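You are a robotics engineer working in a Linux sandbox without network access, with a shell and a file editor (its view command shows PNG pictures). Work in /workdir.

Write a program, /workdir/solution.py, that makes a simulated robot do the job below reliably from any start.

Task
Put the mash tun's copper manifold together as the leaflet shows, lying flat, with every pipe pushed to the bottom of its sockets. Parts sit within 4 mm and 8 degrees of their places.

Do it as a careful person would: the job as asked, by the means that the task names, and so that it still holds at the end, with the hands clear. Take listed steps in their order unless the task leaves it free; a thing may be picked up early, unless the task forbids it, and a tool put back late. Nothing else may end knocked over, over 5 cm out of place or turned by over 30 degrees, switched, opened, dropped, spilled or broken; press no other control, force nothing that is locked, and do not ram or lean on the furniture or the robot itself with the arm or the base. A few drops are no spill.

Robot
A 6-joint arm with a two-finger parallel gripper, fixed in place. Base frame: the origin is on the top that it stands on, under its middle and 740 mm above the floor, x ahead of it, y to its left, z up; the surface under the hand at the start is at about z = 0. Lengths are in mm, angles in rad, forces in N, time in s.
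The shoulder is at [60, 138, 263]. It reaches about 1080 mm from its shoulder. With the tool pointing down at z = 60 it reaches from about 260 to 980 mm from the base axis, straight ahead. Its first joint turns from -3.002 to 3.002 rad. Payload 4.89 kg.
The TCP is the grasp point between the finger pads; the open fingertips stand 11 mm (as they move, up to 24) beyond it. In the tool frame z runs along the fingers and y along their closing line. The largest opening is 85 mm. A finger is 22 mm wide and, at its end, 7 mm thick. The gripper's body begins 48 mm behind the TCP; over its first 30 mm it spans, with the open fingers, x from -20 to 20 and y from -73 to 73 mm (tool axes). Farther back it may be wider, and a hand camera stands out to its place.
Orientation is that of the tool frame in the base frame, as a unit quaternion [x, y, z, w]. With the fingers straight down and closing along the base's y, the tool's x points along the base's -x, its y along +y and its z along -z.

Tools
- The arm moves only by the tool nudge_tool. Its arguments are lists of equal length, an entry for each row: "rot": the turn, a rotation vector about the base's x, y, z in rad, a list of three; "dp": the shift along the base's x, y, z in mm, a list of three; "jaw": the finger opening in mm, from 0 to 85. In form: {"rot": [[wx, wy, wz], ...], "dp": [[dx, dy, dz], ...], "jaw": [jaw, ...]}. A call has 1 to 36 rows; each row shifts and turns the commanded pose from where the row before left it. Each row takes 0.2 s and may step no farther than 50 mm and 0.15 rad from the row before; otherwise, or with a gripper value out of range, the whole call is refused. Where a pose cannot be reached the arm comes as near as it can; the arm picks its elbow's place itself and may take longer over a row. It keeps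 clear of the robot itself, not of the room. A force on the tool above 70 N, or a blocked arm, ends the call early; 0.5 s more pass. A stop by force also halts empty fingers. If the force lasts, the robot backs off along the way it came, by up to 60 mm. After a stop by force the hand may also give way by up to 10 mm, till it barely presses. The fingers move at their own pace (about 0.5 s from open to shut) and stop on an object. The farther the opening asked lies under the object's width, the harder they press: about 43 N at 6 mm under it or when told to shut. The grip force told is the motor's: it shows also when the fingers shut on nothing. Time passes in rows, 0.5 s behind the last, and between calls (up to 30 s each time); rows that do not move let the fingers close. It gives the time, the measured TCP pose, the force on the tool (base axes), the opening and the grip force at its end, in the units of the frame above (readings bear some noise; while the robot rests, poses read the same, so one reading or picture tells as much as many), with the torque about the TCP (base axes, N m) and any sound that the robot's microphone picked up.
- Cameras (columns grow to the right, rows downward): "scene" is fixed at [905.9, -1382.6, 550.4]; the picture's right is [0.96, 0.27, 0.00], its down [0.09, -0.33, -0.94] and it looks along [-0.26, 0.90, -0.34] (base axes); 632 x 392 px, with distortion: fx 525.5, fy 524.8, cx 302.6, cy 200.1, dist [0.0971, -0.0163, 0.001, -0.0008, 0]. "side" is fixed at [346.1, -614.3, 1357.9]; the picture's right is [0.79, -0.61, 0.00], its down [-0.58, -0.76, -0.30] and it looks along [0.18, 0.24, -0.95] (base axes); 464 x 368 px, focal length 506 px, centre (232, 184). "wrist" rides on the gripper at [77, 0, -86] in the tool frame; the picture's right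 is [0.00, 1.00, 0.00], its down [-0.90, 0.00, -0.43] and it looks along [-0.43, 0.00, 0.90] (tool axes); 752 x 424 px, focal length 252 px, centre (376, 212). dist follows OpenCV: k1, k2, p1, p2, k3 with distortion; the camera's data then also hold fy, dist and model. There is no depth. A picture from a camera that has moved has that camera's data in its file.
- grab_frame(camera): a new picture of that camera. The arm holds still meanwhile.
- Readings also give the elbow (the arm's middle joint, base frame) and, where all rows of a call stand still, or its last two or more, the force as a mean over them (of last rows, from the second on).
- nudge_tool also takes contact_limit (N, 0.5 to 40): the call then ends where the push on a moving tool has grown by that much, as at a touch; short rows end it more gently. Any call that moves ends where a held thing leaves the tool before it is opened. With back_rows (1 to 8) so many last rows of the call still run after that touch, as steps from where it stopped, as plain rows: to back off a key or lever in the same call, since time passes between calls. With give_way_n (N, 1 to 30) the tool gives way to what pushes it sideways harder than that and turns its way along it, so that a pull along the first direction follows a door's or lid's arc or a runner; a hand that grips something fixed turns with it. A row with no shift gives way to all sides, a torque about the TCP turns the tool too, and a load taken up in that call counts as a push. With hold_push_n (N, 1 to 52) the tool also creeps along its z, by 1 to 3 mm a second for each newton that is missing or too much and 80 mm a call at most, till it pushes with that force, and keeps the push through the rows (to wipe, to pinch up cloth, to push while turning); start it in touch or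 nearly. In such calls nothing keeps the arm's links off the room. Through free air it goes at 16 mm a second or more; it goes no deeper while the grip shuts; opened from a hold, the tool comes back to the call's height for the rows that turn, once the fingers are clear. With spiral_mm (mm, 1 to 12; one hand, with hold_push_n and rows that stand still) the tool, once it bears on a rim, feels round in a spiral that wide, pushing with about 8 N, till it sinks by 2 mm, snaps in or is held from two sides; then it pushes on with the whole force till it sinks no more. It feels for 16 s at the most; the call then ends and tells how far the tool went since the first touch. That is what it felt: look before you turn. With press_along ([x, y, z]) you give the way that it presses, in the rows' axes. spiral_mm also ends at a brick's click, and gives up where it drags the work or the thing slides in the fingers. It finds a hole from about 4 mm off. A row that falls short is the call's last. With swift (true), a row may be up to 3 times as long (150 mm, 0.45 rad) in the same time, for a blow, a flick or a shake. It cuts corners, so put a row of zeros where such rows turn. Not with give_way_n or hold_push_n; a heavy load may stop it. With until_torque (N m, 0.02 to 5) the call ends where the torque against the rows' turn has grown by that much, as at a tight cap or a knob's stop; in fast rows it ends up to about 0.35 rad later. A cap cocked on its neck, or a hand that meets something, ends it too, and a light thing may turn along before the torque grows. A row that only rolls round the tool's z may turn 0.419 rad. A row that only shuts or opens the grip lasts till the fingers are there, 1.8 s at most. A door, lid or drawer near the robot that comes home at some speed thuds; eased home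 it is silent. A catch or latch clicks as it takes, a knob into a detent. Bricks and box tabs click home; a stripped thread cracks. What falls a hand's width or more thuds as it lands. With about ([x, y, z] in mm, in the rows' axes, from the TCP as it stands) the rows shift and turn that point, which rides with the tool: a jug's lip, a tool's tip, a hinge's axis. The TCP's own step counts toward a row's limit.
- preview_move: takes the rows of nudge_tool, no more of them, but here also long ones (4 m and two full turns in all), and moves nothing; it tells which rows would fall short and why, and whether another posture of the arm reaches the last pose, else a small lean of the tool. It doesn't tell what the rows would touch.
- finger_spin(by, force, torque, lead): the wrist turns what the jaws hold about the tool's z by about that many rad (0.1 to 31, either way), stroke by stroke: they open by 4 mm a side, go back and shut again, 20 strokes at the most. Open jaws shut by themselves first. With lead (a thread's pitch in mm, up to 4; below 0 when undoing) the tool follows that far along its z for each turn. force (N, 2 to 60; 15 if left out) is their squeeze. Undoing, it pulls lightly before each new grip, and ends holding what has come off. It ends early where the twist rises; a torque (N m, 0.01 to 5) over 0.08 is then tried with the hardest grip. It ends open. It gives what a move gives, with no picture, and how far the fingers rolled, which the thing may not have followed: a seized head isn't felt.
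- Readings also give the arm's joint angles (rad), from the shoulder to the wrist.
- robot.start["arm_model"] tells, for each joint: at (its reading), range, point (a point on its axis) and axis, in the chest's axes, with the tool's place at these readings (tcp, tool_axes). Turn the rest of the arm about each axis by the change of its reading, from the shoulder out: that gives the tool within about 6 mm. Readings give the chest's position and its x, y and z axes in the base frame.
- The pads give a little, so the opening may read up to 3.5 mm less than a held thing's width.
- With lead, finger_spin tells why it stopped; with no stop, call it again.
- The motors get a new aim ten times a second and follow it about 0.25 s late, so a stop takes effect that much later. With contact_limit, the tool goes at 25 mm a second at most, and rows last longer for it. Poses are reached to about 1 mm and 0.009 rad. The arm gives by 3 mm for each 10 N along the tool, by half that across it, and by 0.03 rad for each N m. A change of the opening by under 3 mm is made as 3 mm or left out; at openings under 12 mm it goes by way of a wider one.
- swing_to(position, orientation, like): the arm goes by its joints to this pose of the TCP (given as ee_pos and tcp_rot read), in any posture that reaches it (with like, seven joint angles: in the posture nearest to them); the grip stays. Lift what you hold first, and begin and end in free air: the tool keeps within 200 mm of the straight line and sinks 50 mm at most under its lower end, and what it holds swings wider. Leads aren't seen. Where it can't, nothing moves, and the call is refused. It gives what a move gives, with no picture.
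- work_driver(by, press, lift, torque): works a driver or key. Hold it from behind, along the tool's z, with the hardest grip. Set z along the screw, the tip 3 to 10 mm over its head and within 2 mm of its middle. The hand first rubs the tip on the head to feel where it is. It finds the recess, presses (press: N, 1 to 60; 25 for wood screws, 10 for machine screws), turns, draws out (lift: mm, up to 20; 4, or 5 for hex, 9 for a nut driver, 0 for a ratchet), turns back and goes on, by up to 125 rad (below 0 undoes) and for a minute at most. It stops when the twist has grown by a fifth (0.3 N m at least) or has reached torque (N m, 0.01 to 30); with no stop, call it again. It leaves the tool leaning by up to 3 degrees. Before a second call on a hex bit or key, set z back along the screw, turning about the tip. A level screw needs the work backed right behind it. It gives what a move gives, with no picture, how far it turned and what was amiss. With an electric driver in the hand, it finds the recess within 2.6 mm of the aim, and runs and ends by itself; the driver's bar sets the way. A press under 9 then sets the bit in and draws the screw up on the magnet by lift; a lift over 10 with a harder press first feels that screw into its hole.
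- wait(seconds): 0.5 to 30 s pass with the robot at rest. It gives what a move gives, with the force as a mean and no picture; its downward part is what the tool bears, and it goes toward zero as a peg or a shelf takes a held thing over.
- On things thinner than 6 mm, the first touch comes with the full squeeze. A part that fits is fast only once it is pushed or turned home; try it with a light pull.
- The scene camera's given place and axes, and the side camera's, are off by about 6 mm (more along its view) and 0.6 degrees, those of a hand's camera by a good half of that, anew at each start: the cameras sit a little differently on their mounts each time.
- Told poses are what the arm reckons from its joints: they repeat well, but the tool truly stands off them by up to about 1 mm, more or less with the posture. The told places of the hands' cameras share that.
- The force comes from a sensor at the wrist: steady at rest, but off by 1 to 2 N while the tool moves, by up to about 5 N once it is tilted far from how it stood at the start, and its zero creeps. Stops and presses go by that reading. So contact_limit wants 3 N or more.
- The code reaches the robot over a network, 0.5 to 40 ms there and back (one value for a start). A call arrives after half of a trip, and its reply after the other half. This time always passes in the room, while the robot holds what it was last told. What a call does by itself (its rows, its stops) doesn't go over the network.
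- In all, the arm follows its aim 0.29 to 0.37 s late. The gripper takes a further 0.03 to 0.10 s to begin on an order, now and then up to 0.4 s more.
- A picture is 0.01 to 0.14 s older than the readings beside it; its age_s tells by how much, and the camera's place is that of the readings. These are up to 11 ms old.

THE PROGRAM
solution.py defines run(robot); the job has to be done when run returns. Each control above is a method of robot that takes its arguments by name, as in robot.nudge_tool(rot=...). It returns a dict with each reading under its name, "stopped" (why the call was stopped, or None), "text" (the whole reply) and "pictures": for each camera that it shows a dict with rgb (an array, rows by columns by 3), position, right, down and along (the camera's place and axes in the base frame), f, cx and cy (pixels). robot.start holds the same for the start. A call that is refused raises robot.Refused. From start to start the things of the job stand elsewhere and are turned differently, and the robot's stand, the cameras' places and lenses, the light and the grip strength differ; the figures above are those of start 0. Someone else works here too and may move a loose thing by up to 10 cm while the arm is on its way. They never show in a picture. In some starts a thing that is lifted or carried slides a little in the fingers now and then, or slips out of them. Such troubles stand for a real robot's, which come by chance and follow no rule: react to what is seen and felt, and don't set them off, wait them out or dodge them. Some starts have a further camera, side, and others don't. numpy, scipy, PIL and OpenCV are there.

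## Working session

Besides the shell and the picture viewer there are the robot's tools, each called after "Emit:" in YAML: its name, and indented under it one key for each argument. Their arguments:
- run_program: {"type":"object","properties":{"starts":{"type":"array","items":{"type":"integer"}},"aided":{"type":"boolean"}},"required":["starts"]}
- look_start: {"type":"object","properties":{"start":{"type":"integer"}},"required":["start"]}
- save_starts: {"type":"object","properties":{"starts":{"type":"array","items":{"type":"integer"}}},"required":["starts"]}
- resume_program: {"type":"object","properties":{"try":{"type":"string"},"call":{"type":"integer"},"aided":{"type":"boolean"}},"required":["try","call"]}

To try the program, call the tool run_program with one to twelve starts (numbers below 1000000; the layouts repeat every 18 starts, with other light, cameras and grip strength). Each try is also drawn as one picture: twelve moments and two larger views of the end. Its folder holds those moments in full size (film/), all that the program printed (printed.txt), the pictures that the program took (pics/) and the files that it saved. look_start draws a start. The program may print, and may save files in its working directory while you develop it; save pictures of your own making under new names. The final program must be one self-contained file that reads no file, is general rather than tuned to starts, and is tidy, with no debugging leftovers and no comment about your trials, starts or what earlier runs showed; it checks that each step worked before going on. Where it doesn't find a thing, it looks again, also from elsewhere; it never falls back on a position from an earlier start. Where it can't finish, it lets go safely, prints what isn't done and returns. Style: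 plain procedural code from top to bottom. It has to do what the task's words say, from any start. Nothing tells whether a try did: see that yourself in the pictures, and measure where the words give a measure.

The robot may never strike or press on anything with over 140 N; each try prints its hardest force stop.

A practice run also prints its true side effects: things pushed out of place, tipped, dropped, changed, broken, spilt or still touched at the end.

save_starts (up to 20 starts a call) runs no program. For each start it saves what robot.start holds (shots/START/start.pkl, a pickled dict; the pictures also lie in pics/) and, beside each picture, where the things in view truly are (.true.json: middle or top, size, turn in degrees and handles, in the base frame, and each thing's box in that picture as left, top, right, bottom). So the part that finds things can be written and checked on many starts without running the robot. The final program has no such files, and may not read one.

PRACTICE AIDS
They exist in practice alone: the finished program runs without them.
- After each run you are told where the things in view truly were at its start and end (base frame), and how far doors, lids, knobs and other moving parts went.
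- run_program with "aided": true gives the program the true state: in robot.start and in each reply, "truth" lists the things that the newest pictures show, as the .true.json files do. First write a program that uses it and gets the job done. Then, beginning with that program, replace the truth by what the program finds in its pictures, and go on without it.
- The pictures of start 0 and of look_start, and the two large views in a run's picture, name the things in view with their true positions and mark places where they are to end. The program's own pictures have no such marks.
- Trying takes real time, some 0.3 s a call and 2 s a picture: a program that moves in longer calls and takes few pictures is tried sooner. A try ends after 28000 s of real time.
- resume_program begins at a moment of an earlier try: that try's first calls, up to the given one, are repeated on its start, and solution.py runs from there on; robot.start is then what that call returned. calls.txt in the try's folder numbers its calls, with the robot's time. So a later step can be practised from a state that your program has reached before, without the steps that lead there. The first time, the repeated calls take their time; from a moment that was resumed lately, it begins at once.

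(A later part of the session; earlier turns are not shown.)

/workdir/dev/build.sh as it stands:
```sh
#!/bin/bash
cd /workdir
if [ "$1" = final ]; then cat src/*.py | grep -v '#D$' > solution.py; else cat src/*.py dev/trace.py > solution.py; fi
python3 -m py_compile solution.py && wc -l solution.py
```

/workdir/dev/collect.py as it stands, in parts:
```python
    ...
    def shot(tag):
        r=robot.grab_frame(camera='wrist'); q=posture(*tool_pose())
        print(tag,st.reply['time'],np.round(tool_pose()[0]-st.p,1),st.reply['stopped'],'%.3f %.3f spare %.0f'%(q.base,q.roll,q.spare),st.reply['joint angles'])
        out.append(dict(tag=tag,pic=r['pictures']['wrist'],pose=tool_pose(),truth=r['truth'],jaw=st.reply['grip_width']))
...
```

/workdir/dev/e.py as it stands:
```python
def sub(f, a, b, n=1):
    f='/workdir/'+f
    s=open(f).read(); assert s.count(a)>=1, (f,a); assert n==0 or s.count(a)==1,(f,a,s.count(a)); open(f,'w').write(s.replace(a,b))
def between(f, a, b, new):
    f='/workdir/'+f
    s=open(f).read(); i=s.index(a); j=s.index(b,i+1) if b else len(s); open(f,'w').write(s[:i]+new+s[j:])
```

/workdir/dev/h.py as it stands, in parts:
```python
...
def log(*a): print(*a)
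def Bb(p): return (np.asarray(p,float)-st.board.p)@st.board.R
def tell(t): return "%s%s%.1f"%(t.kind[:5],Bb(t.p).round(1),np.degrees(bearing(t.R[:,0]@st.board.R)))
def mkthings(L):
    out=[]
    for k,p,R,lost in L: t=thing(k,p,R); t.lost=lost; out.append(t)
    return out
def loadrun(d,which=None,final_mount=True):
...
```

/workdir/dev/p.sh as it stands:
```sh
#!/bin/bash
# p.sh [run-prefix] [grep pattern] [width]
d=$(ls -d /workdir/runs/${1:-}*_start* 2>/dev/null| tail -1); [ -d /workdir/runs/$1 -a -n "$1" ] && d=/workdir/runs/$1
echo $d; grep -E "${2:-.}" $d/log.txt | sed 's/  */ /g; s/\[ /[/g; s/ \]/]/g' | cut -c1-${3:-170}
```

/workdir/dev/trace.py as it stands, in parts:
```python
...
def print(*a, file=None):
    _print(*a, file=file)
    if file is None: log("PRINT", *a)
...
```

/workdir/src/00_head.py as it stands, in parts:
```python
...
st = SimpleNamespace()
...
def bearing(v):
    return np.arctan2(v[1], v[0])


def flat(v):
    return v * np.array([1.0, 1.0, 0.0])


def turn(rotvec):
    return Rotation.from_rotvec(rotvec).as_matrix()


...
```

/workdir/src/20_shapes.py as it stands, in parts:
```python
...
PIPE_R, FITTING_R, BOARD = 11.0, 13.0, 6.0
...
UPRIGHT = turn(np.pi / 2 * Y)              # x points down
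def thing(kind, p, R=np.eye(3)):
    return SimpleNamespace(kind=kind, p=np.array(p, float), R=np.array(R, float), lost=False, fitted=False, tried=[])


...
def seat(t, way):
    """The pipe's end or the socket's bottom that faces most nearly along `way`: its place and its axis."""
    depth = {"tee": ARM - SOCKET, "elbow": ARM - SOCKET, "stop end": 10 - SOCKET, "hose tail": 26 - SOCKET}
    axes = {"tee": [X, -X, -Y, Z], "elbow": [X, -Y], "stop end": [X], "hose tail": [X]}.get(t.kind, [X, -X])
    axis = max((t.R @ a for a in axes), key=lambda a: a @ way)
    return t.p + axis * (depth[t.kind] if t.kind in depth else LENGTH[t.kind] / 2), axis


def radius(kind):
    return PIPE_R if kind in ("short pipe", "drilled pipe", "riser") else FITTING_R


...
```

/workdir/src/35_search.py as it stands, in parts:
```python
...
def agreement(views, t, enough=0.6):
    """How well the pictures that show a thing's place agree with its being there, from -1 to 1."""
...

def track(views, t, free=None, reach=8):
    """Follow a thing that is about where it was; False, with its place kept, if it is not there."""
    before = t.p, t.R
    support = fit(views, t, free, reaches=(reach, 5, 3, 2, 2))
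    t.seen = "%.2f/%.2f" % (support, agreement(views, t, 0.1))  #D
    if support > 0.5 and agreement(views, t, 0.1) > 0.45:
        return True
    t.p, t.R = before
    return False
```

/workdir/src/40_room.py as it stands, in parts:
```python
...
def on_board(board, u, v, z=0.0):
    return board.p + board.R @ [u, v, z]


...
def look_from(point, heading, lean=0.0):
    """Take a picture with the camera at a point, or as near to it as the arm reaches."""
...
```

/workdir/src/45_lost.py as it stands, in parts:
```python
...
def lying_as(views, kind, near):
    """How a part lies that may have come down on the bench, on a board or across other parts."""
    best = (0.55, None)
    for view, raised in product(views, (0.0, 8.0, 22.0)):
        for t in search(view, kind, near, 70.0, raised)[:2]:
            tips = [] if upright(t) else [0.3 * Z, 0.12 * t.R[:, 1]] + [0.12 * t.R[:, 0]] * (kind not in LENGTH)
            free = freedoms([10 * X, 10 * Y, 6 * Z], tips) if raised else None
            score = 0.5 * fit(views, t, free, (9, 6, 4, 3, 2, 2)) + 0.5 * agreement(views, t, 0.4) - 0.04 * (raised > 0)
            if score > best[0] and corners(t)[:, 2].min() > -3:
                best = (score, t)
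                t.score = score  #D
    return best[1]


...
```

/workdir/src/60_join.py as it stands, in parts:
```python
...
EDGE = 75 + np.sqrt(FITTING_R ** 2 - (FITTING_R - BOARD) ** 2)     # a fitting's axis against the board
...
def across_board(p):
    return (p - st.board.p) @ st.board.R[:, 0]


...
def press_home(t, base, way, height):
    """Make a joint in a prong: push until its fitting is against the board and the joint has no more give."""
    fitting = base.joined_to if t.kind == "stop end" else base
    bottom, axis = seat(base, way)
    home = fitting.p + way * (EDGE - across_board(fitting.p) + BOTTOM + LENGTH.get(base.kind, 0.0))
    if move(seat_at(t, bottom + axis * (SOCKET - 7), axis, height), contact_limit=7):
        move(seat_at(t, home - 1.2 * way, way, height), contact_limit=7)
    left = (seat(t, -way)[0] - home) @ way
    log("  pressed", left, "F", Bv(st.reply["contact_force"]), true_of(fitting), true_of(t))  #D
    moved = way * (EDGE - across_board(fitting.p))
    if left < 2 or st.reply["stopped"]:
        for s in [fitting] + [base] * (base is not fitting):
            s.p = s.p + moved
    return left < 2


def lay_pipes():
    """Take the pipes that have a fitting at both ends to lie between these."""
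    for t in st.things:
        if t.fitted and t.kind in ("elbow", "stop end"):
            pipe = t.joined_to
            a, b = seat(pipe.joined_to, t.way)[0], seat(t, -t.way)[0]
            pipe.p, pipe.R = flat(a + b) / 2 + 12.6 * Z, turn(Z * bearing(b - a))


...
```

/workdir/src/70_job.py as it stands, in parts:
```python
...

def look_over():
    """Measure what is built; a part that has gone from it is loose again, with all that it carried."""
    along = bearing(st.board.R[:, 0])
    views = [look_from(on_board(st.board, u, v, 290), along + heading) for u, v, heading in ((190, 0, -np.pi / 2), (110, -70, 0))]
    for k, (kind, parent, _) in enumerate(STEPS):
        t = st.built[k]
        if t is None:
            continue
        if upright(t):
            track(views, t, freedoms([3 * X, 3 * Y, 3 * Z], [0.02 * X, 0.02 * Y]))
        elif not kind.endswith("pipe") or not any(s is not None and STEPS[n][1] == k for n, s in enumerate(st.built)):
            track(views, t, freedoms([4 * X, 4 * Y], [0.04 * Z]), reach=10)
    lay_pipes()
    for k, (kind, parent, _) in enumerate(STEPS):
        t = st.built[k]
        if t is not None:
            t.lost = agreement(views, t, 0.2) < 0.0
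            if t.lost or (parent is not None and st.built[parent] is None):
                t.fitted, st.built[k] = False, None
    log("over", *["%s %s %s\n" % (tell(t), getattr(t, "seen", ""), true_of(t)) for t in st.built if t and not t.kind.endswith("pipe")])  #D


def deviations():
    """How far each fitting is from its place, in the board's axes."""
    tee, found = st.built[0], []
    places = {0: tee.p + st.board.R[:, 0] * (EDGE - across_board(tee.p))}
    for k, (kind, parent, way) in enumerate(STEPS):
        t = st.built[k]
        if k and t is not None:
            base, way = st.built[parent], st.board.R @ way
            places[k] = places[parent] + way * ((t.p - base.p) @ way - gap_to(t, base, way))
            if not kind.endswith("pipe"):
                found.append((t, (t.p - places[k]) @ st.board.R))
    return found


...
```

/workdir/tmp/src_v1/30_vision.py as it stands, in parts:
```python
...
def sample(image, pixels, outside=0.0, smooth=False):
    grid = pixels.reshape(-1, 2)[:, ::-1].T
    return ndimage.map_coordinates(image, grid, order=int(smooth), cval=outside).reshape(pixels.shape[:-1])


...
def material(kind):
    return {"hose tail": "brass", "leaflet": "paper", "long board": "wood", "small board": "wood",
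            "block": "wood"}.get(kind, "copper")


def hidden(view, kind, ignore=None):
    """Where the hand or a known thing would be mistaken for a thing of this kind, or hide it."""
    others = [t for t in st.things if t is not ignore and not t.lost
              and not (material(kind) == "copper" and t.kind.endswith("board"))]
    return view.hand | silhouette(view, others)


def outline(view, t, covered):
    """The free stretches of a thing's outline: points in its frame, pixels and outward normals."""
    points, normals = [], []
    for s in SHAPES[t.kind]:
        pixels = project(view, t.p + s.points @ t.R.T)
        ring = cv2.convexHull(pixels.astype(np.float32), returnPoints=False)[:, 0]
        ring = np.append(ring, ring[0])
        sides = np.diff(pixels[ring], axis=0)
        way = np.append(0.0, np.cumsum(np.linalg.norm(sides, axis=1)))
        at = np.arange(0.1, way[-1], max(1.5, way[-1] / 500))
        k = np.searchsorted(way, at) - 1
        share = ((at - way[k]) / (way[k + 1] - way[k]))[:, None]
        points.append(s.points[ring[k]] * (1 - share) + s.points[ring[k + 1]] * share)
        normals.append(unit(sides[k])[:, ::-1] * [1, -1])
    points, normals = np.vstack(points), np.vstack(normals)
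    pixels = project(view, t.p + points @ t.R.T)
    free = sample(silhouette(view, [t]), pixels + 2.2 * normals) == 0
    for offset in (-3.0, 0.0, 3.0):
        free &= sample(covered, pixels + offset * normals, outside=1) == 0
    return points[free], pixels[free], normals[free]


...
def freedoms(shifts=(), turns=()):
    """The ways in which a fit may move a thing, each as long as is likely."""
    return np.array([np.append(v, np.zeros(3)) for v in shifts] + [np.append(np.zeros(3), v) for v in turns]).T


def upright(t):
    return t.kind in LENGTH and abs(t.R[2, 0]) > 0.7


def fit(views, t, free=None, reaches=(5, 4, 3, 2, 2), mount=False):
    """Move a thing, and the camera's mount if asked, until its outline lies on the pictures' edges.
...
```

```bash
cd /workdir && dev/p.sh "" . 190
```

```text
/workdir/runs/020_start9
 22.0 #15/6 survey [1.1 -0.4 -0.4] [-0.2 -0.3 0.1] leafl[222.3 111.7 0.]0.5 leafl[820.4 126.1 0.]-0.4 leafl[-516.2 123.2 0.]-0.0 tee[72.8 -177.6 13.]-64.8 elbow[499.4 193.1 13.]58.7 elbow[12
 28.1 #17/7 see elbow[122.4 -85.2 13.]160.1 0.85/0.95 true[122.2 -86.5 13.] y161 t0 lean 0 cost 1.4
 38.4 #23/8 hold 0.84 [0.4 -0.5 0.5] [0.1 -0.3 -0.]
 40.9 #25/8 STOP stopped in row 1: the force on the tool chang
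 45.6 #29/9 see tee[71.7 -178.1 13.]-63.9 0.84/0.95 true[71.9 -178.9 13.5] y-64 t0 lean 0 cost 0.1
 60.0 #35/10 hold 0.66 [-0.2 0.5 4.] [-0. -0.3 0.]
 65.5 #41/11 tee tee[93.1 -37.8 13.]88.8 0.71/0.95 true[92. -38.1 13.5] y89 t0
 68.3 #43/12 see short[405.1 14.2 17.]-0.4 0.92/0.93 true[403.7 13. 17.] y90 t90 lean 0 cost -2.0
 80.5 #49/13 hold 0.93 [0.2 0.1 0.7] [-0. -0.8 0.]
 80.5 #49/13 base tee[94.1 -38. 13.]89.4 0.78/0.92 true[92. -38.1 13.5] y89 t0
 87.3 #56/14 hold 0.85 [1.2 -0.2 0.] [-0. -0. 0.4]
 87.3 #56/14 base tee[93.7 -38.1 13.]89.8 0.67/0.88 true[92. -38.1 13.5] y89 t0
 90.2 #60/15 push gap 11.93 F [-0.1 -1.1 0.9] tee[94.1 -37.4 13.]90.1 0.66/0.90 true[92.7 -37.6 13.5] y90 t0 true[92.9 -91.3 13.] y0 t90
 91.4 #62/16 push gap 0.36 F [0. -1.1 0.2] tee[94.5 -35.7 13.]89.8 0.50/0.91 true[94.1 -36.2 13.5] y90 t0 true[93.6 -77.9 13.] y0 t90
 99.1 #67/17 see short[404.9 63.8 17.]0.0 0.94/0.92 true[403.5 63.9 17.] y90 t90 lean 0 cost -1.8
110.3 #73/18 hold 0.98 [0.2 -0.3 -0.] [0. -1.5 0.]
110.3 #73/18 base tee[94.3 -35. 13.]89.6 0.76/0.92 true[94.1 -36.2 13.5] y90 t0
117.0 #80/19 hold 0.86 [0.1 0.1 -0.] [0. 0. 0.5]
117.0 #80/19 base tee[93.9 -34.9 13.]90.0 0.78/0.95 true[94.1 -36.2 13.5] y90 t0
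119.9 #84/20 push gap 11.74 F [-0. 0.1 -0.4] tee[93.8 -35.6 13.]90.2 0.81/0.96 true[93.4 -36.9 13.5] y90 t0 true[93.2 16.9 13.] y0 t90
121.2 #86/21 push gap 0.77 F [-0.6 0.6 0.] tee[93.7 -37.9 13.]90.1 0.74/0.94 true[93.4 -38.3 13.5] y90 t0 true[94. 3.4 13.] y0 t90
127.2 #91/22 see elbow[201.2 -235.3 13.]-128.7 0.87/0.94 true[200.2 -235.3 13.] y-129 t0 lean 0 cost -3.1
139.6 #97/23 hold 0.84 [-3.7 0. 4.] [-0.1 8. 0.]
139.6 #97/23 base short[94.4 -81.9 11.8]-90.4 0.87/0.93 true[93.6 -80.7 12.] y14 t93
146.3 #104/24 hold 0.78 [4.1 -0.6 -0.] [0. 0. 0.5]
146.3 #104/24 base short[94.4 -81.5 11.8]-90.4 0.88/0.94 true[93.6 -80.7 12.] y14 t93
149.2 #108/25 push gap 10.76 F [-0.4 -0.1 0.5] tee[94.7 -38.3 13.]89.3 0.80/0.94 true[93.4 -38.3 13.5] y90 t0 true[93.8 -134.5 13.] y90 t1
150.5 #110/26 push gap -1.29 F [-0.2 -0.5 0.] tee[95.3 -36.7 13.]89.9 0.86/0.93 true[93.4 -36.9 13.5] y90 t0 true[94.4 -121. 13.] y90 t1
156.7 #114/27 see riser[496.5 64.7 58.5]45.2 0.89/0.81 true[495.4 62.9 59.] y0 t0 lean 15 cost 3.0
164.1 #118/27 stroke -62.72 65 [474.8 165.8 89.6]
190.7 #128/30 found again elbow[536.2 151.5 13.]76.1 z/pitch 13.0 0 score 0.88 true[534.4 150. 13.] y77 t0
190.7 #128/30 stroke -125.58 35 [543.5 159.4 99.5]
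214.1 #138/33 ruled out elbow[668.5 30.1 18.]95.2
225.4 #146/37 found again elbow[523.3 134.6 13.]94.7 z/pitch 13.0 0 score 0.87 true[521.5 132.8 13.] y96 t0
225.4 #146/37 stroke -126.12 20 [533.2 152.9 104.7]
247.8 #156/40 ruled out elbow[671.3 27.1 18.]105.2
257.0 #164/44 found again elbow[515.1 124.2 13.]96.7 z/pitch 13.0 0 score 0.83 true[513.4 122.6 13.] y98 t0
262.3 #166/45 hold 0.99 [-2.2 0.2 0.4] [-0.1 0. -0.]
271.6 #173/46 see elbow[515.4 124.1 13.]98.0 0.90/0.90 true[513.4 122.6 13.] y98 t0 lean 28 cost 16.2
287.4 #180/47 hold 0.86 [0.2 0. -0.5] [0.1 -0.1 0.]
289.9 #182/47 STOP stopped in row 1: the force on the tool chang
297.4 #186/48 see elbow[202.3 -233.3 13.]-100.5 0.90/0.93 true[201.6 -233.2 13.] y-100 t0 lean 0 cost -2.1
309.7 #192/49 hold 0.77 [0. -0.2 0.2] [0. 2.4 0.]
309.7 #192/49 base short[93.8 7. 11.8]89.8 0.91/0.90 true[93.3 5.6 12.] y-33 t92
315.7 #199/50 hold 0.77 [-0.7 -0.6 0.] [-0. -0. -0.5]
315.7 #199/50 base short[94.1 7. 11.8]90.2 0.89/0.90 true[93.3 5.6 12.] y-33 t92
318.5 #203/51 push gap 11.25 F [-0. 1. 0.8] tee[94.7 -36.6 13.]91.1 0.71/0.93 true[93.4 -36.9 13.5] y90 t0 true[92.2 59.9 13.] y1 t1
319.8 #205/52 push gap -1.36 F [-0.3 1.1 0.5] tee[94.6 -37.3 13.]90.2 0.76/0.91 true[93.4 -38.3 13.5] y90 t0 true[93. 46.4 13.] y1 t1
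327.8 #209/53 see drill[48.6 -0.3 17.]90.0 0.98/0.95 true[48. -0.3 17.] y0 t90 lean 0 cost 1.1
339.8 #215/54 hold 0.88 [-1. 0. 1.9] [-0. -0.2 0.]
339.8 #215/54 base tee[95. -37.4 13.]90.3 0.65/0.95 true[93.4 -38.3 13.5] y90 t0
345.7 #222/55 hold 0.79 [0.8 0.2 0.] [-0. -0. 0.1]
345.7 #222/55 base tee[94.8 -37.7 13.]90.2 0.64/0.96 true[93.4 -38.3 13.5] y90 t0
350.1 #226/55 pressed -0.32 F [4. -0.3 -0.7] true[84.9 -39.7 13.5] y90 t0 true[176.9 -38. 13.] y90 t90
357.3 #231/56 see drill[-0.6 0.6 17.]89.9 0.99/0.97 true[-1.5 -0.4 17.] y0 t90 lean 0 cost -1.8
368.6 #237/57 hold 0.93 [-0.6 -0.3 2.1] [0. 0.3 0.]
368.6 #237/57 PRINT Setback: the elbow is not where it was
372.6 #239/58 hold 0.98 [-0. 0.6 1.1] [0. 0.7 -0.]
383.5 #248/60 over tee[87.2 -38.7 13.]88.7 0.76/0.81 true[84.9 -39.7 13.5] y90 t0
 elbow[89.7 -122.9 13.]93.1 0.83/0.85 true[88.8 -123.9 13.] y95 t0
 elbow[89. 46.5 13.]-2.9 0.83/0.91 true[86.7 45.7 13.] y-4 t0
386.4 #250/61 see drill[198.9 -233.8 11.]-69.9 0.94/0.91 true[198.1 -233.8 11.] y-160 t90 lean 0 cost 2.7
396.9 #256/62 hold 0.93 [0.5 -0.1 1.8] [-0. 0.1 0.]
405.5 #263/63 see drill[-51.3 -0.5 17.]90.0 0.99/0.94 true[-52.4 -0.6 17.] y0 t90 lean 0 cost -2.3
416.8 #269/64 hold 0.93 [-1.1 -0.1 2.3] [-0. 0.7 -0.]
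416.8 #269/64 base elbow[90.6 -123.5 13.]94.9 0.76/0.94 true[88.8 -123.9 13.] y95 t0
422.7 #276/65 hold 0.88 [0.1 0.2 0.] [-0. 0. -0.5]
422.7 #276/65 base elbow[90.8 -123.3 13.]95.0 0.75/0.93 true[88.8 -123.9 13.] y95 t0
427.0 #280/65 pressed 0.22 F [4.3 -0.1 -0.9] true[84.4 -123.7 13.] y89 t0 true[176.5 -123.5 13.] y90 t90
434.0 #285/66 see drill[201.3 -235.4 11.]-129.8 0.97/0.91 true[200.2 -235.9 11.] y140 t90 lean 0 cost -2.0
444.6 #291/67 hold 0.95 [-0.4 -0. 2.6] [-0. -0.4 -0.]
444.6 #291/67 base elbow[88.7 46.5 13.]-3.8 0.78/0.93 true[86.7 45.7 13.] y-4 t0
450.5 #298/68 hold 0.77 [1. 0. -0.] [0. 0. 0.2]
450.5 #298/68 base elbow[88.7 46.2 13.]-4.6 0.77/0.93 true[86.7 45.7 13.] y-4 t0
454.7 #302/68 pressed -0.69 F [2.4 0.4 0.2] true[83.8 45.7 13.] y1 t0 true[175.9 46.2 12.] y90 t90
460.5 #307/69 see stop [50.9 -121.6 19.]90.1 0.78/0.91 true[49.2 -122.6 19.] y0 t90 lean 0 cost 0.7
472.7 #313/70 hold 0.98 [0.3 0. 0.6] [-0. -0. -0.]
475.2 #315/70 STOP stopped in row 1: the force on the tool chang
482.0 #320/71 see stop [202.4 -234.4 13.]-132.6 0.67/0.85 true[200.9 -235.2 13.] y139 t90 lean 0 cost -2.6
491.7 #326/72 hold 0.77 [-2.5 0.1 0.7] [0. -1.9 -0.]
491.7 #326/72 base drill[178.4 -37.7 11.8]-179.0 0.85/0.96 true[177.6 -38.7 12.] y91 t91
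497.6 #333/73 hold 0.85 [3.6 1. 0.] [0. 0. -0.]
497.6 #333/73 base drill[178.5 -37.9 11.8]-179.0 0.87/0.96 true[177.6 -38.7 12.] y91 t91
501.7 #337/73 pressed 0.39 F [7.1 -0.3 0.5] true[84.9 -39.7 13.5] y90 t0 true[249. -39.1 14.] y90 t90
509.3 #342/74 see stop [0.4 -121.3 19.]89.7 0.86/0.93 true[-1. -122.1 19.] y0 t90 lean 0 cost -1.9
520.2 #348/75 hold 0.80 [-5.3 -0.1 3.4] [-0. -8.5 -0.]
520.2 #348/75 base drill[178.9 -122.5 11.8]179.9 0.89/0.96 true[177.2 -122.8 12.] y90 t91
526.5 #355/76 hold 0.87 [6.5 0.2 0.] [-0. 0. 0.]
526.5 #355/76 base drill[179.2 -122.9 11.8]-179.8 0.87/0.96 true[177.2 -122.8 12.] y90 t91
530.6 #359/76 pressed 0.02 F [7.4 0.3 0.] true[84.4 -123.7 13.] y89 t0 true[249.3 -124. 14.] y90 t91
538.2 #364/77 see stop [-49.7 -124.1 19.]89.9 0.65/0.75 true[-50.5 -122.2 19.] y0 t90 lean 0 cost -2.8
550.2 #370/78 hold 0.81 [-2.2 0.1 3.8] [-0. -8.2 -0.]
550.2 #370/78 base drill[178. 47.4 11.8]-179.9 0.88/0.95 true[176.6 46.9 12.] y90 t91
556.5 #377/79 hold 0.85 [5.8 0.6 0.] [0. -0. -0.]
556.5 #377/79 base drill[177.8 47.3 11.8]-179.9 0.90/0.96 true[176.6 46.9 12.] y90 t91
560.5 #381/79 pressed -0.28 F [5.2 -0.3 0.3] true[83.8 45.7 13.] y1 t0 true[248.7 44.3 14.] y91 t90
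571.6 #388/81 over tee[87.1 -38.7 13.]88.8 0.65/0.83 true[84.9 -39.7 13.5] y90 t0
 elbow[87.3 -122.5 13.]93.9 0.80/0.70 true[84.4 -123.7 13.] y89 t0
 elbow[86.6 46.6 13.]-0.7 0.86/0.90 true[84.5 45. 13.] y1 t0
 stop [250.3 -38.1 13.]-179.8 0.00/0.72 true[249. -39.1 13.] y90 t90
 stop [250. -123.6 13.]-179.9 0.00/0.71 true[250. -123.3 13.] y90 t90
 stop [249.7 45.7 13.]-179.8 0.00/0.74 true[249.4 45. 13.] y90 t90
571.6 #388/81 deviations [1.3 0.2 0.] [0.7 1.3 0.] [0.4 0.6 0.] [0.1 -0.9 0.] [-0.3 0.4 0.] 0
574.2 #390/82 see riser[354.7 -234.6 52.5]164.2 0.87/0.64 true[353.7 -234.6 53.] y119 t0 lean 0 cost 0.0
584.0 #396/83 hold 0.99 [-0.9 0.5 1.5] [-0.1 0.1 0.]
584.0 #396/83 base tee[87.1 -39.1 13.]90.4 0.55/0.85 true[84.9 -39.7 13.5] y90 t0
588.4 #399/83 STOP stopped in row 1: the force on the tool chang
588.4 #399/83 lowered gap -1.84 F [-0.8 -0.2 1.6] riser[86.9 -39.5 75.7]104.9
594.2 #404/84 see hose [325.6 -30.3 26.]45.2 0.81/0.89 true[323.9 -30.4 26.] y72 t0 lean 0 cost 0.1
603.3 #410/85 hold 0.76 [0.6 0.5 -0.1] [-0. -1.1 0.]
603.3 #410/85 base riser[86.7 -39.3 77.5]120.2 1.00/0.82 true[85. -39.7 78.] y75 t0
607.8 #413/85 STOP stopped in row 1: the force on the tool chang
607.8 #413/85 lowered gap -0.67 F [0.3 0.3 2.5] hose [87. -39.5 137.3]-121.4
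616.5 #420/87 over tee[87.1 -39.1 13.]90.4 0.00/0.76 true[84.9 -39.7 13.5] y90 t0
 elbow[87. -122.5 13.]90.9 0.92/0.82 true[84.4 -123.7 13.] y89 t0
 elbow[87. 46.1 13.]-0.5 0.87/0.87 true[84.5 45. 13.] y1 t0
 stop [250.3 -38.1 13.]-179.8 0.00/0.68 true[249. -39.1 13.] y90 t90
 stop [250. -123.6 13.]-179.9 0.00/0.75 true[250. -123.3 13.] y90 t90
 stop [249.7 45.7 13.]-179.8 0.00/0.72 true[249.4 45. 13.] y90 t90
 riser[82.9 -39.7 77.5]-132.3 1.00/0.86 true[85. -39.7 78.] y75 t0
 hose [87. -39.5 138.]15.2 0.00/0.01 true[85. -39.7 138.] y42 t0
616.5 #420/87 deviations [1. 0.6 0.] [1. 1.2 0.] [0.4 1. 0.] [0. -0.4 0.] [-0.3 0.8 0.] [-3. -0.6 0.] [1.1 -0.3 0.] 0
616.5 #420/87 PRINT The manifold is together.
```

View /workdir/runs/020_start9/film.png

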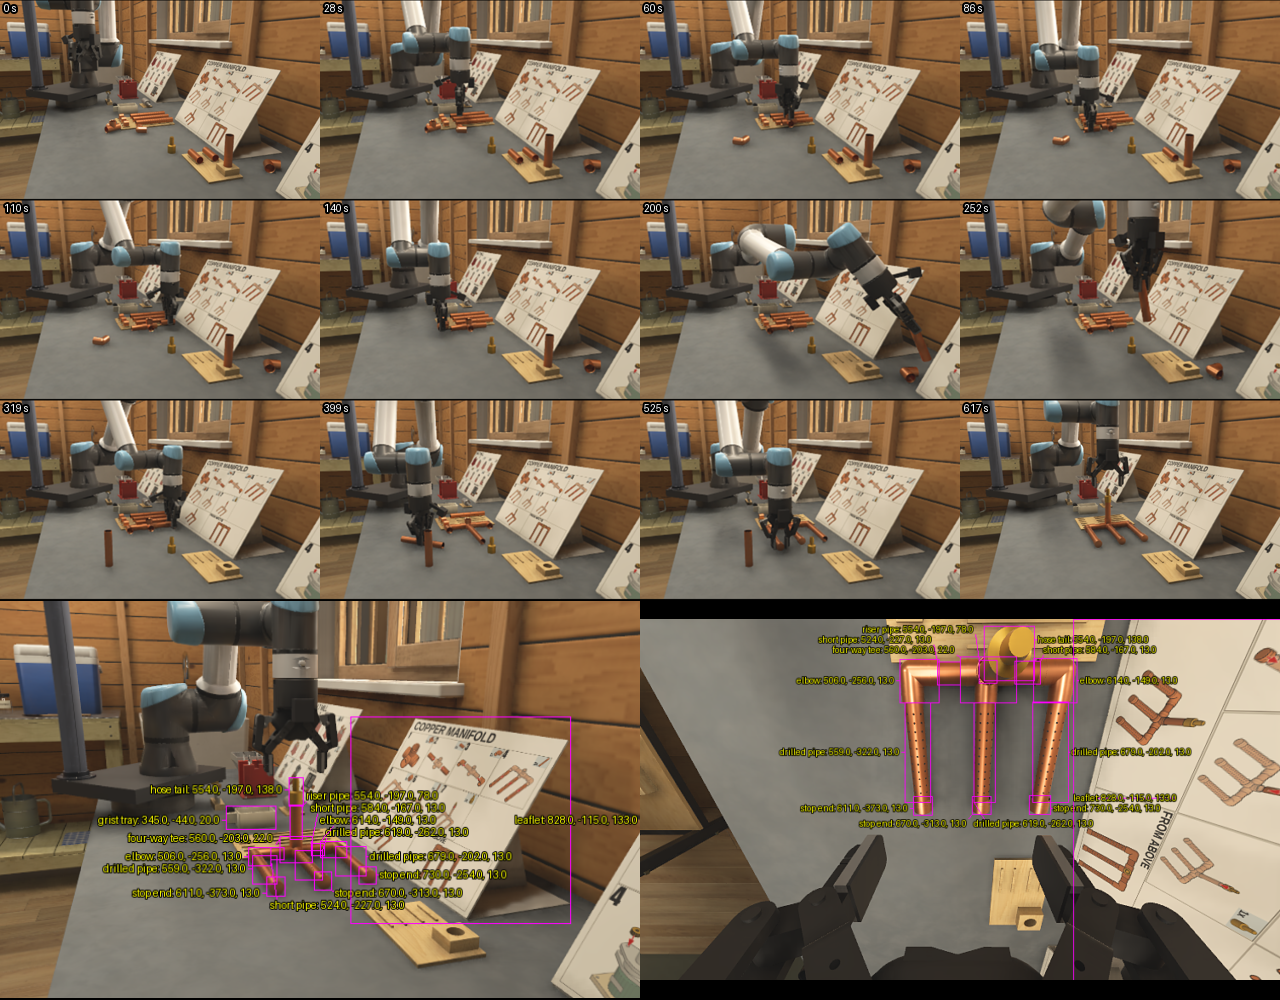

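```bash
cd /workdir && cat tmp/v1.py; python3 tmp/v1.py 020_start9 57,80,86,87,28,31 1
```

```text
exec(open('/workdir/dev/h.py').read())
run_=sys.argv[1]; idx=[int(a) for a in sys.argv[2].split(',')]
D=pickle.load(open(f'/workdir/runs/{run_}/log.pkl','rb')); n=len(D['shots']); idx=[i%n for i in idx]
views,D=loadrun(run_,which=idx)
ims=[]
for v in views:
    st.things=mkthings(v.shot['things'])
    ims.append(draw(v,[t for t in st.things if t.kind!='leaflet' and not t.lost and np.linalg.norm(t.p-v.p)<450],s=1))
sheet(ims,min(2,len(ims)),s=float(sys.argv[3]) if len(sys.argv)>3 else 1.0); print(n,[v.shot['time'] for v in views])
88 [180.9, 206.6, 368.6, 568.3, 613.1, 616.5]
```

View /workdir/tmp/a.png

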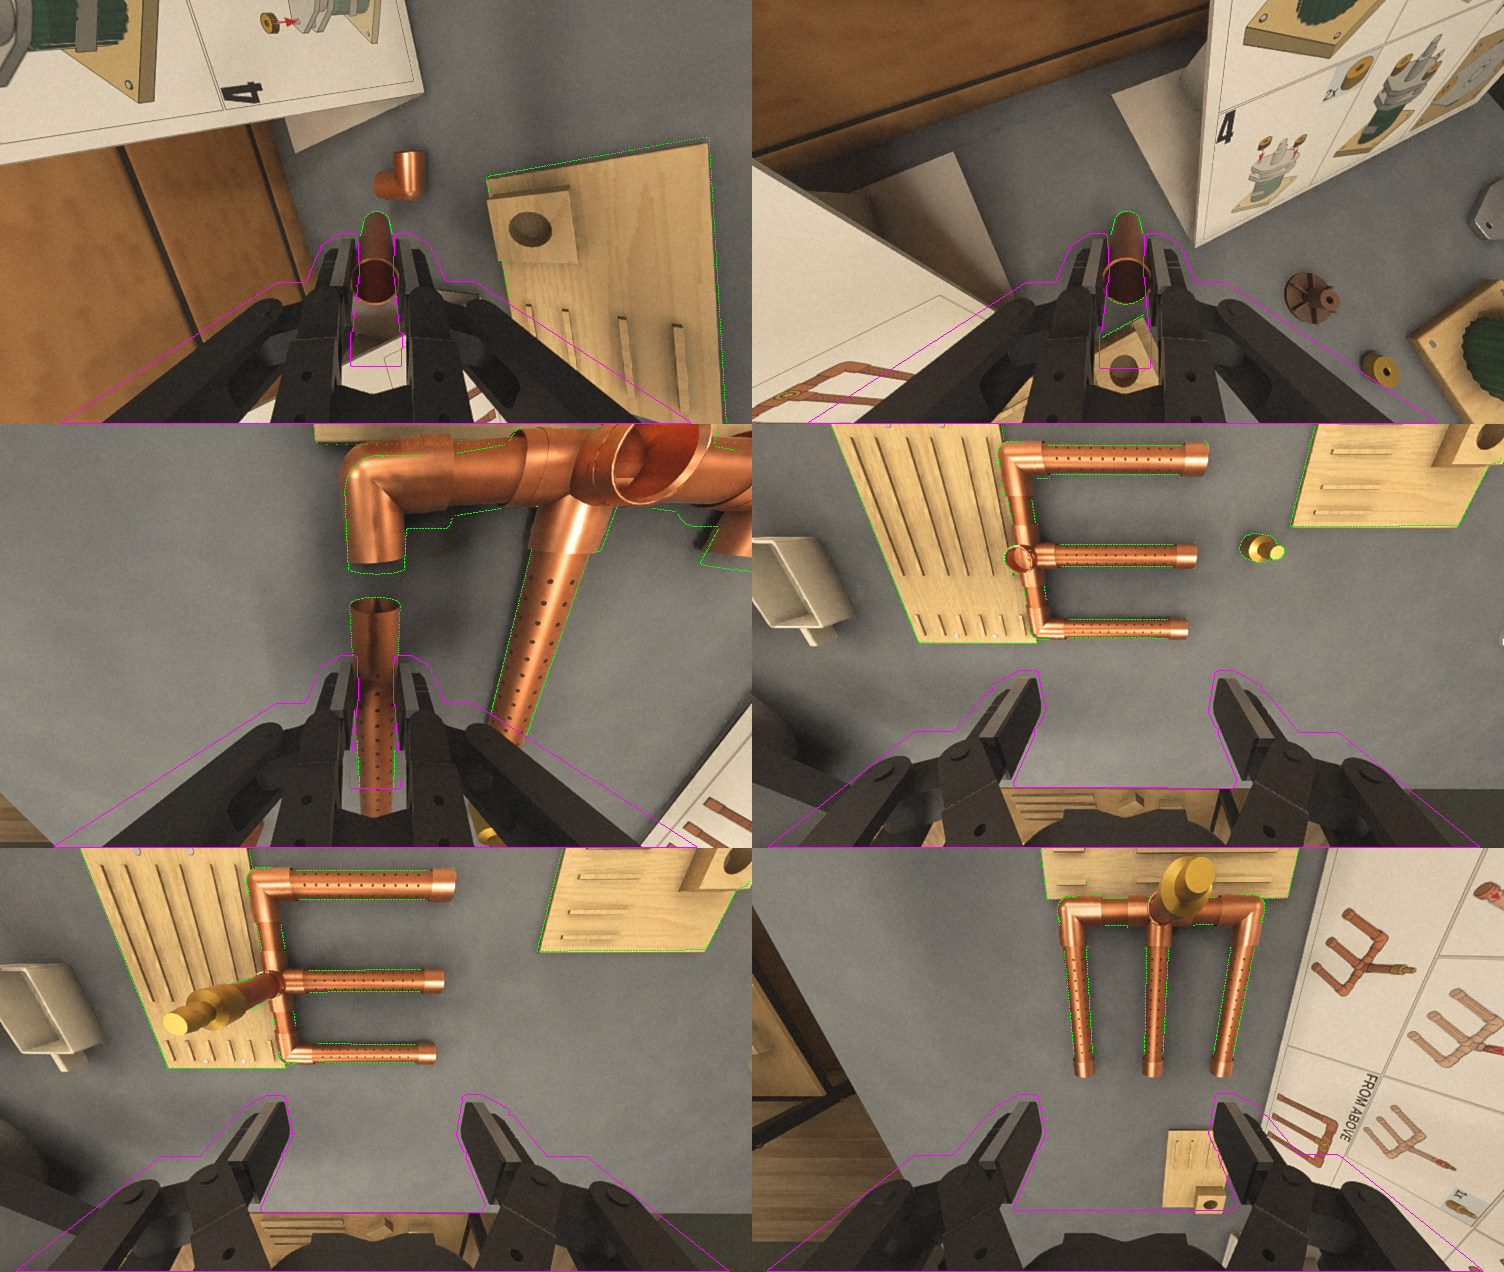

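```bash
cd /workdir && cat > tmp/ed.py <<'E'
exec(open('/workdir/dev/e.py').read())
sub('src/30_vision.py','''    others = [t for t in st.things if t is not ignore and not t.lost
              and not (material(kind) == "copper" and t.kind.endswith("board"))]
''','''    unlike_wood = material(kind) == "copper" or (ignore is not None and ignore.p[2] > 100)
    others = [t for t in st.things if t is not ignore and not t.lost and not (unlike_wood and t.kind.endswith("board"))]
''')
sub('src/30_vision.py','''    for offset in (-3.0, 0.0, 3.0):
        free &= sample(covered, pixels + offset * normals, outside=1) == 0
''','''    for mask, offset in ((view.hand, -3.0), (covered, 0.7), (covered, 3.0)):
        free &= sample(mask, pixels + offset * normals, outside=1) == 0
''')
between('src/35_search.py','def track(',None,'''def track(views, t, free=None, reach=8):
    """Follow a thing that is about where it was; False, with its place kept, if it is not there."""
    p, R = t.p, t.R
    for step in (0 * X, -5 * X, 5 * X, -5 * Y, 5 * Y):
        t.p, t.R = p + st.board.R @ step, R
        support = fit(views, t, free, reaches=(reach, 5, 3, 2, 2))
        t.seen = "%.2f/%.2f/%.1f%s" % (support, agreement(views, t, 0.1), getattr(t, "bias", 0), "+" * step.any())  #D
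        if support > 0.5 and agreement(views, t, 0.1) > 0.45:
            return True
    t.p, t.R = p, R
    return False

''')
sub('src/60_join.py','''    moved = way * (EDGE - across_board(fitting.p))
    if left < 2 or st.reply["stopped"]:
        for s in [fitting] + [base] * (base is not fitting):
            s.p = s.p + moved
    return left < 2
''','''    if left < 2 or st.reply["stopped"]:
        moved = way * (EDGE - across_board(fitting.p))
        for s in st.things:
            if s is fitting or s is base:
                s.p = s.p + moved
            elif s.fitted and fitting.kind == "tee":
                s.p = s.p + way * min(0.0, max(way @ moved * 0.7, EDGE - across_board(s.p)))
    return left < 2
''')
sub('src/60_join.py','''        if t.fitted and t.kind in ("elbow", "stop end"):
            pipe = t.joined_to
            a, b = seat(pipe.joined_to, t.way)[0], seat(t, -t.way)[0]
            pipe.p, pipe.R = flat(a + b) / 2 + 12.6 * Z, turn(Z * bearing(b - a))
''','''        if t.fitted and t.kind in ("elbow", "stop end", "hose tail"):
            pipe = t.joined_to
            a, b = seat(pipe.joined_to, t.way)[0], seat(t, -t.way)[0]
            pipe.p, pipe.R = (a + b) / 2, UPRIGHT if upright(t) else turn(Z * bearing(b - a))
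''')
between('src/70_job.py','def look_over():','    lay_pipes()','''def look_over():
    """Measure what is built; a part that has gone from it is loose again, with all that it carried."""
    views = [look_from(on_board(st.board, *place), bearing(st.board.R[:, 0]) + heading)
             for place, heading in (((190, 0, 290), -np.pi / 2), ((215, -38, 190), 0), ((70, -80, 300), 0))]
    for k, t in enumerate(st.built):
        if t is None or (radius(t.kind) == PIPE_R and any(s is not None and s.joined_to is t for s in st.built)):
            continue
        if upright(t):
            track(views, t, freedoms([3 * X, 3 * Y, 3 * Z], [0.02 * X, 0.02 * Y]))
        else:
            track(views, t, freedoms([4 * X, 4 * Y], [(0.005 if t.kind == "stop end" else 0.04) * Z]))
''')
sub('src/70_job.py','''if t and not t.kind.endswith("pipe")])''','''if t and radius(t.kind) > 12])''')
sub('src/70_job.py','''            if not kind.endswith("pipe"):
                found''','''            if radius(kind) == FITTING_R:
                found''')
sub('src/20_shapes.py','''    return SimpleNamespace(kind=kind, p=np.array(p, float), R=np.array(R, float), lost=False, fitted=False, tried=[])''',
'''    return SimpleNamespace(kind=kind, p=np.array(p, float), R=np.array(R, float),
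                           lost=False, fitted=False, joined_to=None, tried=[])''')
sub('src/45_lost.py','''            if score > best[0] and corners''','''            log("   cand", tell(t), raised, score) if score > 0.4 else None  #D
            if score > best[0] and corners''')
E
python3 tmp/ed.py; cat > tmp/t14.py <<'E'
exec(open('/workdir/dev/h.py').read())
views,D=loadrun('020_start9',which=[86,87])
st.things=mkthings(views[0].shot['things'])
for t in st.things:
    if t.kind in('stop end','hose tail','elbow','tee'):
        a=tell(t)
        ok=track(views,t,freedoms([3*X,3*Y,3*Z],[0.02*X,0.02*Y]) if upright(t) else freedoms([4*X,4*Y],[0.005*Z])); print(a,ok,tell(t),t.seen)
views,D=loadrun('020_start9',which=[57]); st.things=mkthings(views[0].shot['things'])
t=min([t for t in st.things if t.kind=='elbow'],key=lambda t:Bb(t.p)[1]); print(tell(t),track(views,t),tell(t),t.seen)
E
python3 tmp/t14.py
```

```text
Traceback (most recent call last):
  File "/workdir/tmp/t14.py", line 7, in <module>
    ok=track(views,t,freedoms([3*X,3*Y,3*Z],[0.02*X,0.02*Y]) if upright(t) else freedoms([4*X,4*Y],[0.005*Z])); print(a,ok,tell(t),t.seen)
  File "/workdir/src/35_search.py", line 90, in track
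    t.seen = "%.2f/%.2f/%.1f%s" % (support, agreement(views, t, 0.1), getattr(t, "bias", 0), "+" * step.any())  #D
                                                                                             ~~~~^~~~~~~~~~~~
TypeError: can't multiply sequence by non-int of type 'numpy.bool'
```

```bash
cd /workdir && sed -i 's/"+" \* step.any())/"+" * bool(step.any()))/' src/35_search.py && python3 tmp/t14.py; grep -n "\] \* (\|\* (" src/*.py | grep -n "\] \* " 
```

```text
stop [250.3 -38.1  13. ]-179.8 True stop [250.8 -39.   13. ]-179.8 0.87/0.76/-0.3
stop [ 250.  -123.6   13. ]-179.9 True stop [ 250.7 -123.2   13. ]-179.9 0.90/0.64/-0.4
stop [249.7  45.7  13. ]-179.8 True stop [250.7  45.6  13. ]-179.9 0.84/0.75/-0.3
tee[ 87.1 -39.1  13. ]90.4 True tee[ 86.6 -38.6  13. ]90.3 0.82/0.84/-0.1
elbow[86.6 46.6 13. ]-0.7 True elbow[86.7 46.8 13. ]-0.6 0.88/0.91/-0.3
elbow[  87.3 -122.5   13. ]93.9 True elbow[  87.4 -123.9   13. ]93.6 0.71/0.82/-0.2
hose [ 87.  -39.5 138. ]15.2 True hose [ 85.7 -38.7 135.6]-68.8 0.67/0.78/-0.3
elbow[  94.5 -121.6   13. ]89.7 True elbow[  90.5 -123.7   13. ]95.2 0.78/0.93/0.2+
7:src/30_vision.py:109:        points.append(s.points[ring[k]] * (1 - share) + s.points[ring[k + 1]] * share)
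10:src/35_search.py:29:    return (view.stuff[material(kind)] * (hidden(view, kind, ignore) == 0)).astype(np.float32)
13:src/45_lost.py:35:            tips = [] if upright(t) else [0.3 * Z, 0.12 * t.R[:, 1]] + [0.12 * t.R[:, 0]] * (kind not in LENGTH)
15:src/50_grasp.py:8:    return SimpleNamespace(p=t.p + t.R @ point + R[:, 2] * (depth - fingertip(width)), R=R, width=width,
16:src/50_grasp.py:22:    return across + [(0 * X, X, LENGTH[t.kind], None, 0)] * (t.kind == "stop end")
19:src/50_grasp.py:113:    t.p = t.p - R[:, 1] * (R[:, 1] @ (t.p + t.R @ point - p))
37:src/70_job.py:61:    places = {0: tee.p + st.board.R[:, 0] * (EDGE - across_board(tee.p))}
```

```bash
cd /workdir && dev/build.sh && ls -la runs/020_start9 | head -20; cat runs/020_start9/printed.txt; head -5 runs/020_start9/calls.txt; du -sh runs; df -h /workdir | tail -1
```

```text
1567 solution.py
total 2268
drwxr-xr-x  4 agent agent    4096 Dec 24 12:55 .
drwxr-xr-x 37 agent agent    4096 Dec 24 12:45 ..
-rw-r--r--  1 agent agent    9480 Jan  1  1970 calls.txt
drwxr-xr-x  2 agent agent    4096 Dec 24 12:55 film
-rw-r--r--  1 agent agent 1630168 Jan  1  1970 film.png
-rw-r--r--  1 agent agent  523318 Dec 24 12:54 log.pkl
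-rw-r--r--  1 agent agent   10669 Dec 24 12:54 log.txt
drwxr-xr-x  2 agent agent   12288 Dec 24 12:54 pics
-rw-r--r--  1 agent agent      65 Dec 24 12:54 printed.txt
-rw-r--r--  1 agent agent   68926 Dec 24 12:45 solution.py
-rw-r--r--  1 agent agent   37026 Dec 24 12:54 trace.txt
Setback: the elbow is not where it was
The manifold is together.
1 1.3 s nudge_tool
2 3.8 s nudge_tool
3 3.8 s grab_frame
4 8.3 s nudge_tool
5 8.4 s grab_frame
491M	runs
/dev/vda        252G  2.0G   80G   3% /
```

Emit:
run_program:
  starts: [1,17,4]
  aided: true

```text
start 1: the program crashed; ended at 372 s after 274 calls; force stops 0; side effects: mf end2 is still touched; picture: runs/021_start1/film.png
truly, at the start (base frame, mm): four-way tee middle [607.0, -222.0, 22.0], turned 142.0 degrees; drilled pipe middle [521.0, -37.0, 17.0], turned -45.0 degrees; stop end middle [435.0, -123.0, 19.0], turned -45.0 degrees; drilled pipe middle [556.0, -72.0, 17.0], turned -45.0 degrees; stop end middle [470.0, -159.0, 19.0], turned -45.0 degrees; drilled pipe middle [591.0, -108.0, 17.0], turned -45.0 degrees; stop end middle [506.0, -194.0, 19.0], turned -45.0 degrees; short pipe middle [852.0, -350.0, 17.0], turned 45.0 degrees; elbow middle [1059.0, -273.0, 13.0], turned -26.0 degrees; short pipe middle [887.0, -315.0, 17.0], turned 45.0 degrees; elbow middle [898.0, -528.0, 13.0], turned -150.0 degrees; riser pipe middle [952.0, -380.0, 59.0], turned -45.0 degrees; hose tail middle [606.0, -359.0, 26.0], turned -10.0 degrees
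truly, at the end (base frame, mm): four-way tee middle [596.0, -167.0, 22.0], turned 45.0 degrees; drilled pipe middle [715.0, -166.0, 12.0], turned 45.0 degrees; stop end middle [435.0, -123.0, 19.0], turned -45.0 degrees; drilled pipe middle [595.0, -286.0, 12.0], turned -135.0 degrees; stop end middle [470.0, -159.0, 19.0], turned -45.0 degrees; drilled pipe middle [655.0, -226.0, 12.0], turned 45.0 degrees; stop end middle [506.0, -193.0, 34.0], turned -45.0 degrees; short pipe middle [560.0, -191.0, 13.0], turned -45.0 degrees; elbow middle [542.0, -221.0, 13.0], turned 45.0 degrees; short pipe middle [620.0, -131.0, 13.0], turned 135.0 degrees; elbow middle [650.0, -113.0, 13.0], turned -45.0 degrees; riser pipe middle [605.0, -454.0, 53.0], turned -82.0 degrees; hose tail middle [486.0, -427.0, 26.0], turned -92.0 degrees; grist tray middle [380.0, -9.0, 20.0], turned -45.0 degrees; crank middle [312.0, 63.0, 11.0], turned 45.0 degrees; fluted roller middle [415.0, 145.0, 23.0], turned -135.0 degrees
Traceback (most recent call last):
  File "solution.py", line 1564, in run
    _run(_Traced(robot))
    ~~~~^^^^^^^^^^^^^^^^
  File "solution.py", line 1492, in run
    build()
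    ~~~~~^^
  File "solution.py", line 1471, in build
    push_on(t, st.built[parent], st.board.R @ way)
    ~~~~~~~^^^^^^^^^^^^^^^^^^^^^^^^^^^^^^^^^^^^^^^
  File "solution.py", line 1296, in push_on
    g = fetch(t, lambda t: joining_grasps(t, way @ V))
  File "solution.py", line 1182, in fetch
    put_aside(t)
    ~~~~~~~~~^^^
  File "solution.py", line 1164, in put_aside
    return set_down(g.goal)
  File "solution.py", line 1055, in set_down
    p, R = holding(goal.p, goal.R)
                   ^^^^^^
AttributeError: 'NoneType' object has no attribute 'p'

start 17: the program ran to its end; ended at 671 s after 479 calls; force stops 0; side effects: none; picture: runs/021_start17/film.png
truly, at the start (base frame, mm): four-way tee middle [774.0, -201.0, 22.0], turned -9.0 degrees; drilled pipe middle [485.0, -2.0, 17.0], turned -45.0 degrees; stop end middle [400.0, -88.0, 19.0], turned -45.0 degrees; drilled pipe middle [521.0, -37.0, 17.0], turned -45.0 degrees; stop end middle [435.0, -124.0, 19.0], turned -45.0 degrees; drilled pipe middle [556.0, -72.0, 17.0], turned -45.0 degrees; stop end middle [470.0, -159.0, 19.0], turned -45.0 degrees; short pipe middle [816.0, -315.0, 17.0], turned 45.0 degrees; elbow middle [996.0, -250.0, 13.0], turned 63.0 degrees; short pipe middle [852.0, -280.0, 17.0], turned 45.0 degrees; elbow middle [539.0, -380.0, 13.0], turned 7.0 degrees; riser pipe middle [916.0, -345.0, 59.0], turned -45.0 degrees; hose tail middle [720.0, -321.0, 26.0], turned 155.0 degrees; fluted roller middle [379.0, 180.0, 23.0], turned -135.0 degrees; leaflet middle [310.0, 480.0, 133.0], turned -45.0 degrees; crank middle [277.0, 98.0, 11.0], turned 45.0 degrees
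truly, at the end (base frame, mm): four-way tee middle [563.0, -129.0, 22.0], turned 45.0 degrees; drilled pipe middle [562.0, -248.0, 13.0], turned -135.0 degrees; stop end middle [613.0, -299.0, 13.0], turned 45.0 degrees; drilled pipe middle [622.0, -188.0, 13.0], turned -135.0 degrees; stop end middle [673.0, -240.0, 13.0], turned 46.0 degrees; drilled pipe middle [682.0, -128.0, 13.0], turned 45.0 degrees; stop end middle [733.0, -179.0, 13.0], turned 45.0 degrees; short pipe middle [527.0, -153.0, 13.0], turned 135.0 degrees; elbow middle [617.0, -75.0, 13.0], turned -44.0 degrees; short pipe middle [587.0, -94.0, 13.0], turned -45.0 degrees; elbow middle [509.0, -183.0, 13.0], turned 45.0 degrees; riser pipe middle [813.0, -798.0, 11.0], turned 92.0 degrees; hose tail middle [720.0, -321.0, 26.0], turned 155.0 degrees; leaflet middle [836.0, -45.0, 133.0], turned -44.0 degrees; grist tray middle [345.0, 27.0, 20.0], turned -45.0 degrees
Setback: the drilled pipe slipped out of the fingers
Setback: the stop end slipped out of the fingers
Setback: the hand has no room to take the riser
Setback: the hand has no room to take the riser
Setback: the hand has no room to take the riser
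Setback: the hand has no room to take the riser
Setback: the hand has no room to take the riser
Not done. Not fitted: riser, hose tail - out of place: none

start 4: the program ran to its end; ended at 451 s after 324 calls; force stops 0; side effects: none; picture: runs/021_start4/film.png
truly, at the start (base frame, mm): four-way tee middle [678.0, -332.0, 22.0], turned -132.0 degrees; drilled pipe middle [415.0, -2.0, 17.0], turned -45.0 degrees; stop end middle [329.0, -88.0, 19.0], turned -45.0 degrees; drilled pipe middle [450.0, -37.0, 17.0], turned -45.0 degrees; stop end middle [364.0, -123.0, 19.0], turned -45.0 degrees; drilled pipe middle [485.0, -72.0, 17.0], turned -45.0 degrees; stop end middle [400.0, -159.0, 19.0], turned -45.0 degrees; short pipe middle [746.0, -315.0, 17.0], turned 45.0 degrees; elbow middle [523.0, -270.0, 13.0], turned -156.0 degrees; short pipe middle [781.0, -280.0, 17.0], turned 45.0 degrees; elbow middle [930.0, -410.0, 13.0], turned 146.0 degrees; riser pipe middle [846.0, -345.0, 59.0], turned -45.0 degrees; hose tail middle [596.0, -409.0, 26.0], turned 73.0 degrees; leaflet middle [758.0, -33.0, 133.0], turned -51.0 degrees
truly, at the end (base frame, mm): four-way tee middle [489.0, -133.0, 22.0], turned 45.0 degrees; drilled pipe middle [607.0, -132.0, 13.0], turned -135.0 degrees; stop end middle [658.0, -183.0, 13.0], turned 45.0 degrees; drilled pipe middle [487.0, -252.0, 13.0], turned -135.0 degrees; stop end middle [539.0, -303.0, 13.0], turned 46.0 degrees; drilled pipe middle [548.0, -192.0, 13.0], turned 45.0 degrees; stop end middle [599.0, -243.0, 13.0], turned 45.0 degrees; short pipe middle [453.0, -157.0, 13.0], turned 135.0 degrees; elbow middle [434.0, -187.0, 13.0], turned 44.0 degrees; short pipe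 middle [512.0, -97.0, 13.0], turned 136.0 degrees; elbow middle [542.0, -79.0, 13.0], turned -45.0 degrees; riser pipe middle [483.0, -127.0, 78.0], turned -90.0 degrees; hose tail middle [483.0, -127.0, 138.0], turned 58.0 degrees; leaflet middle [758.0, -33.0, 133.0], turned -51.0 degrees; grist tray middle [274.0, 27.0, 20.0], turned -45.0 degrees
The manifold is together.
```

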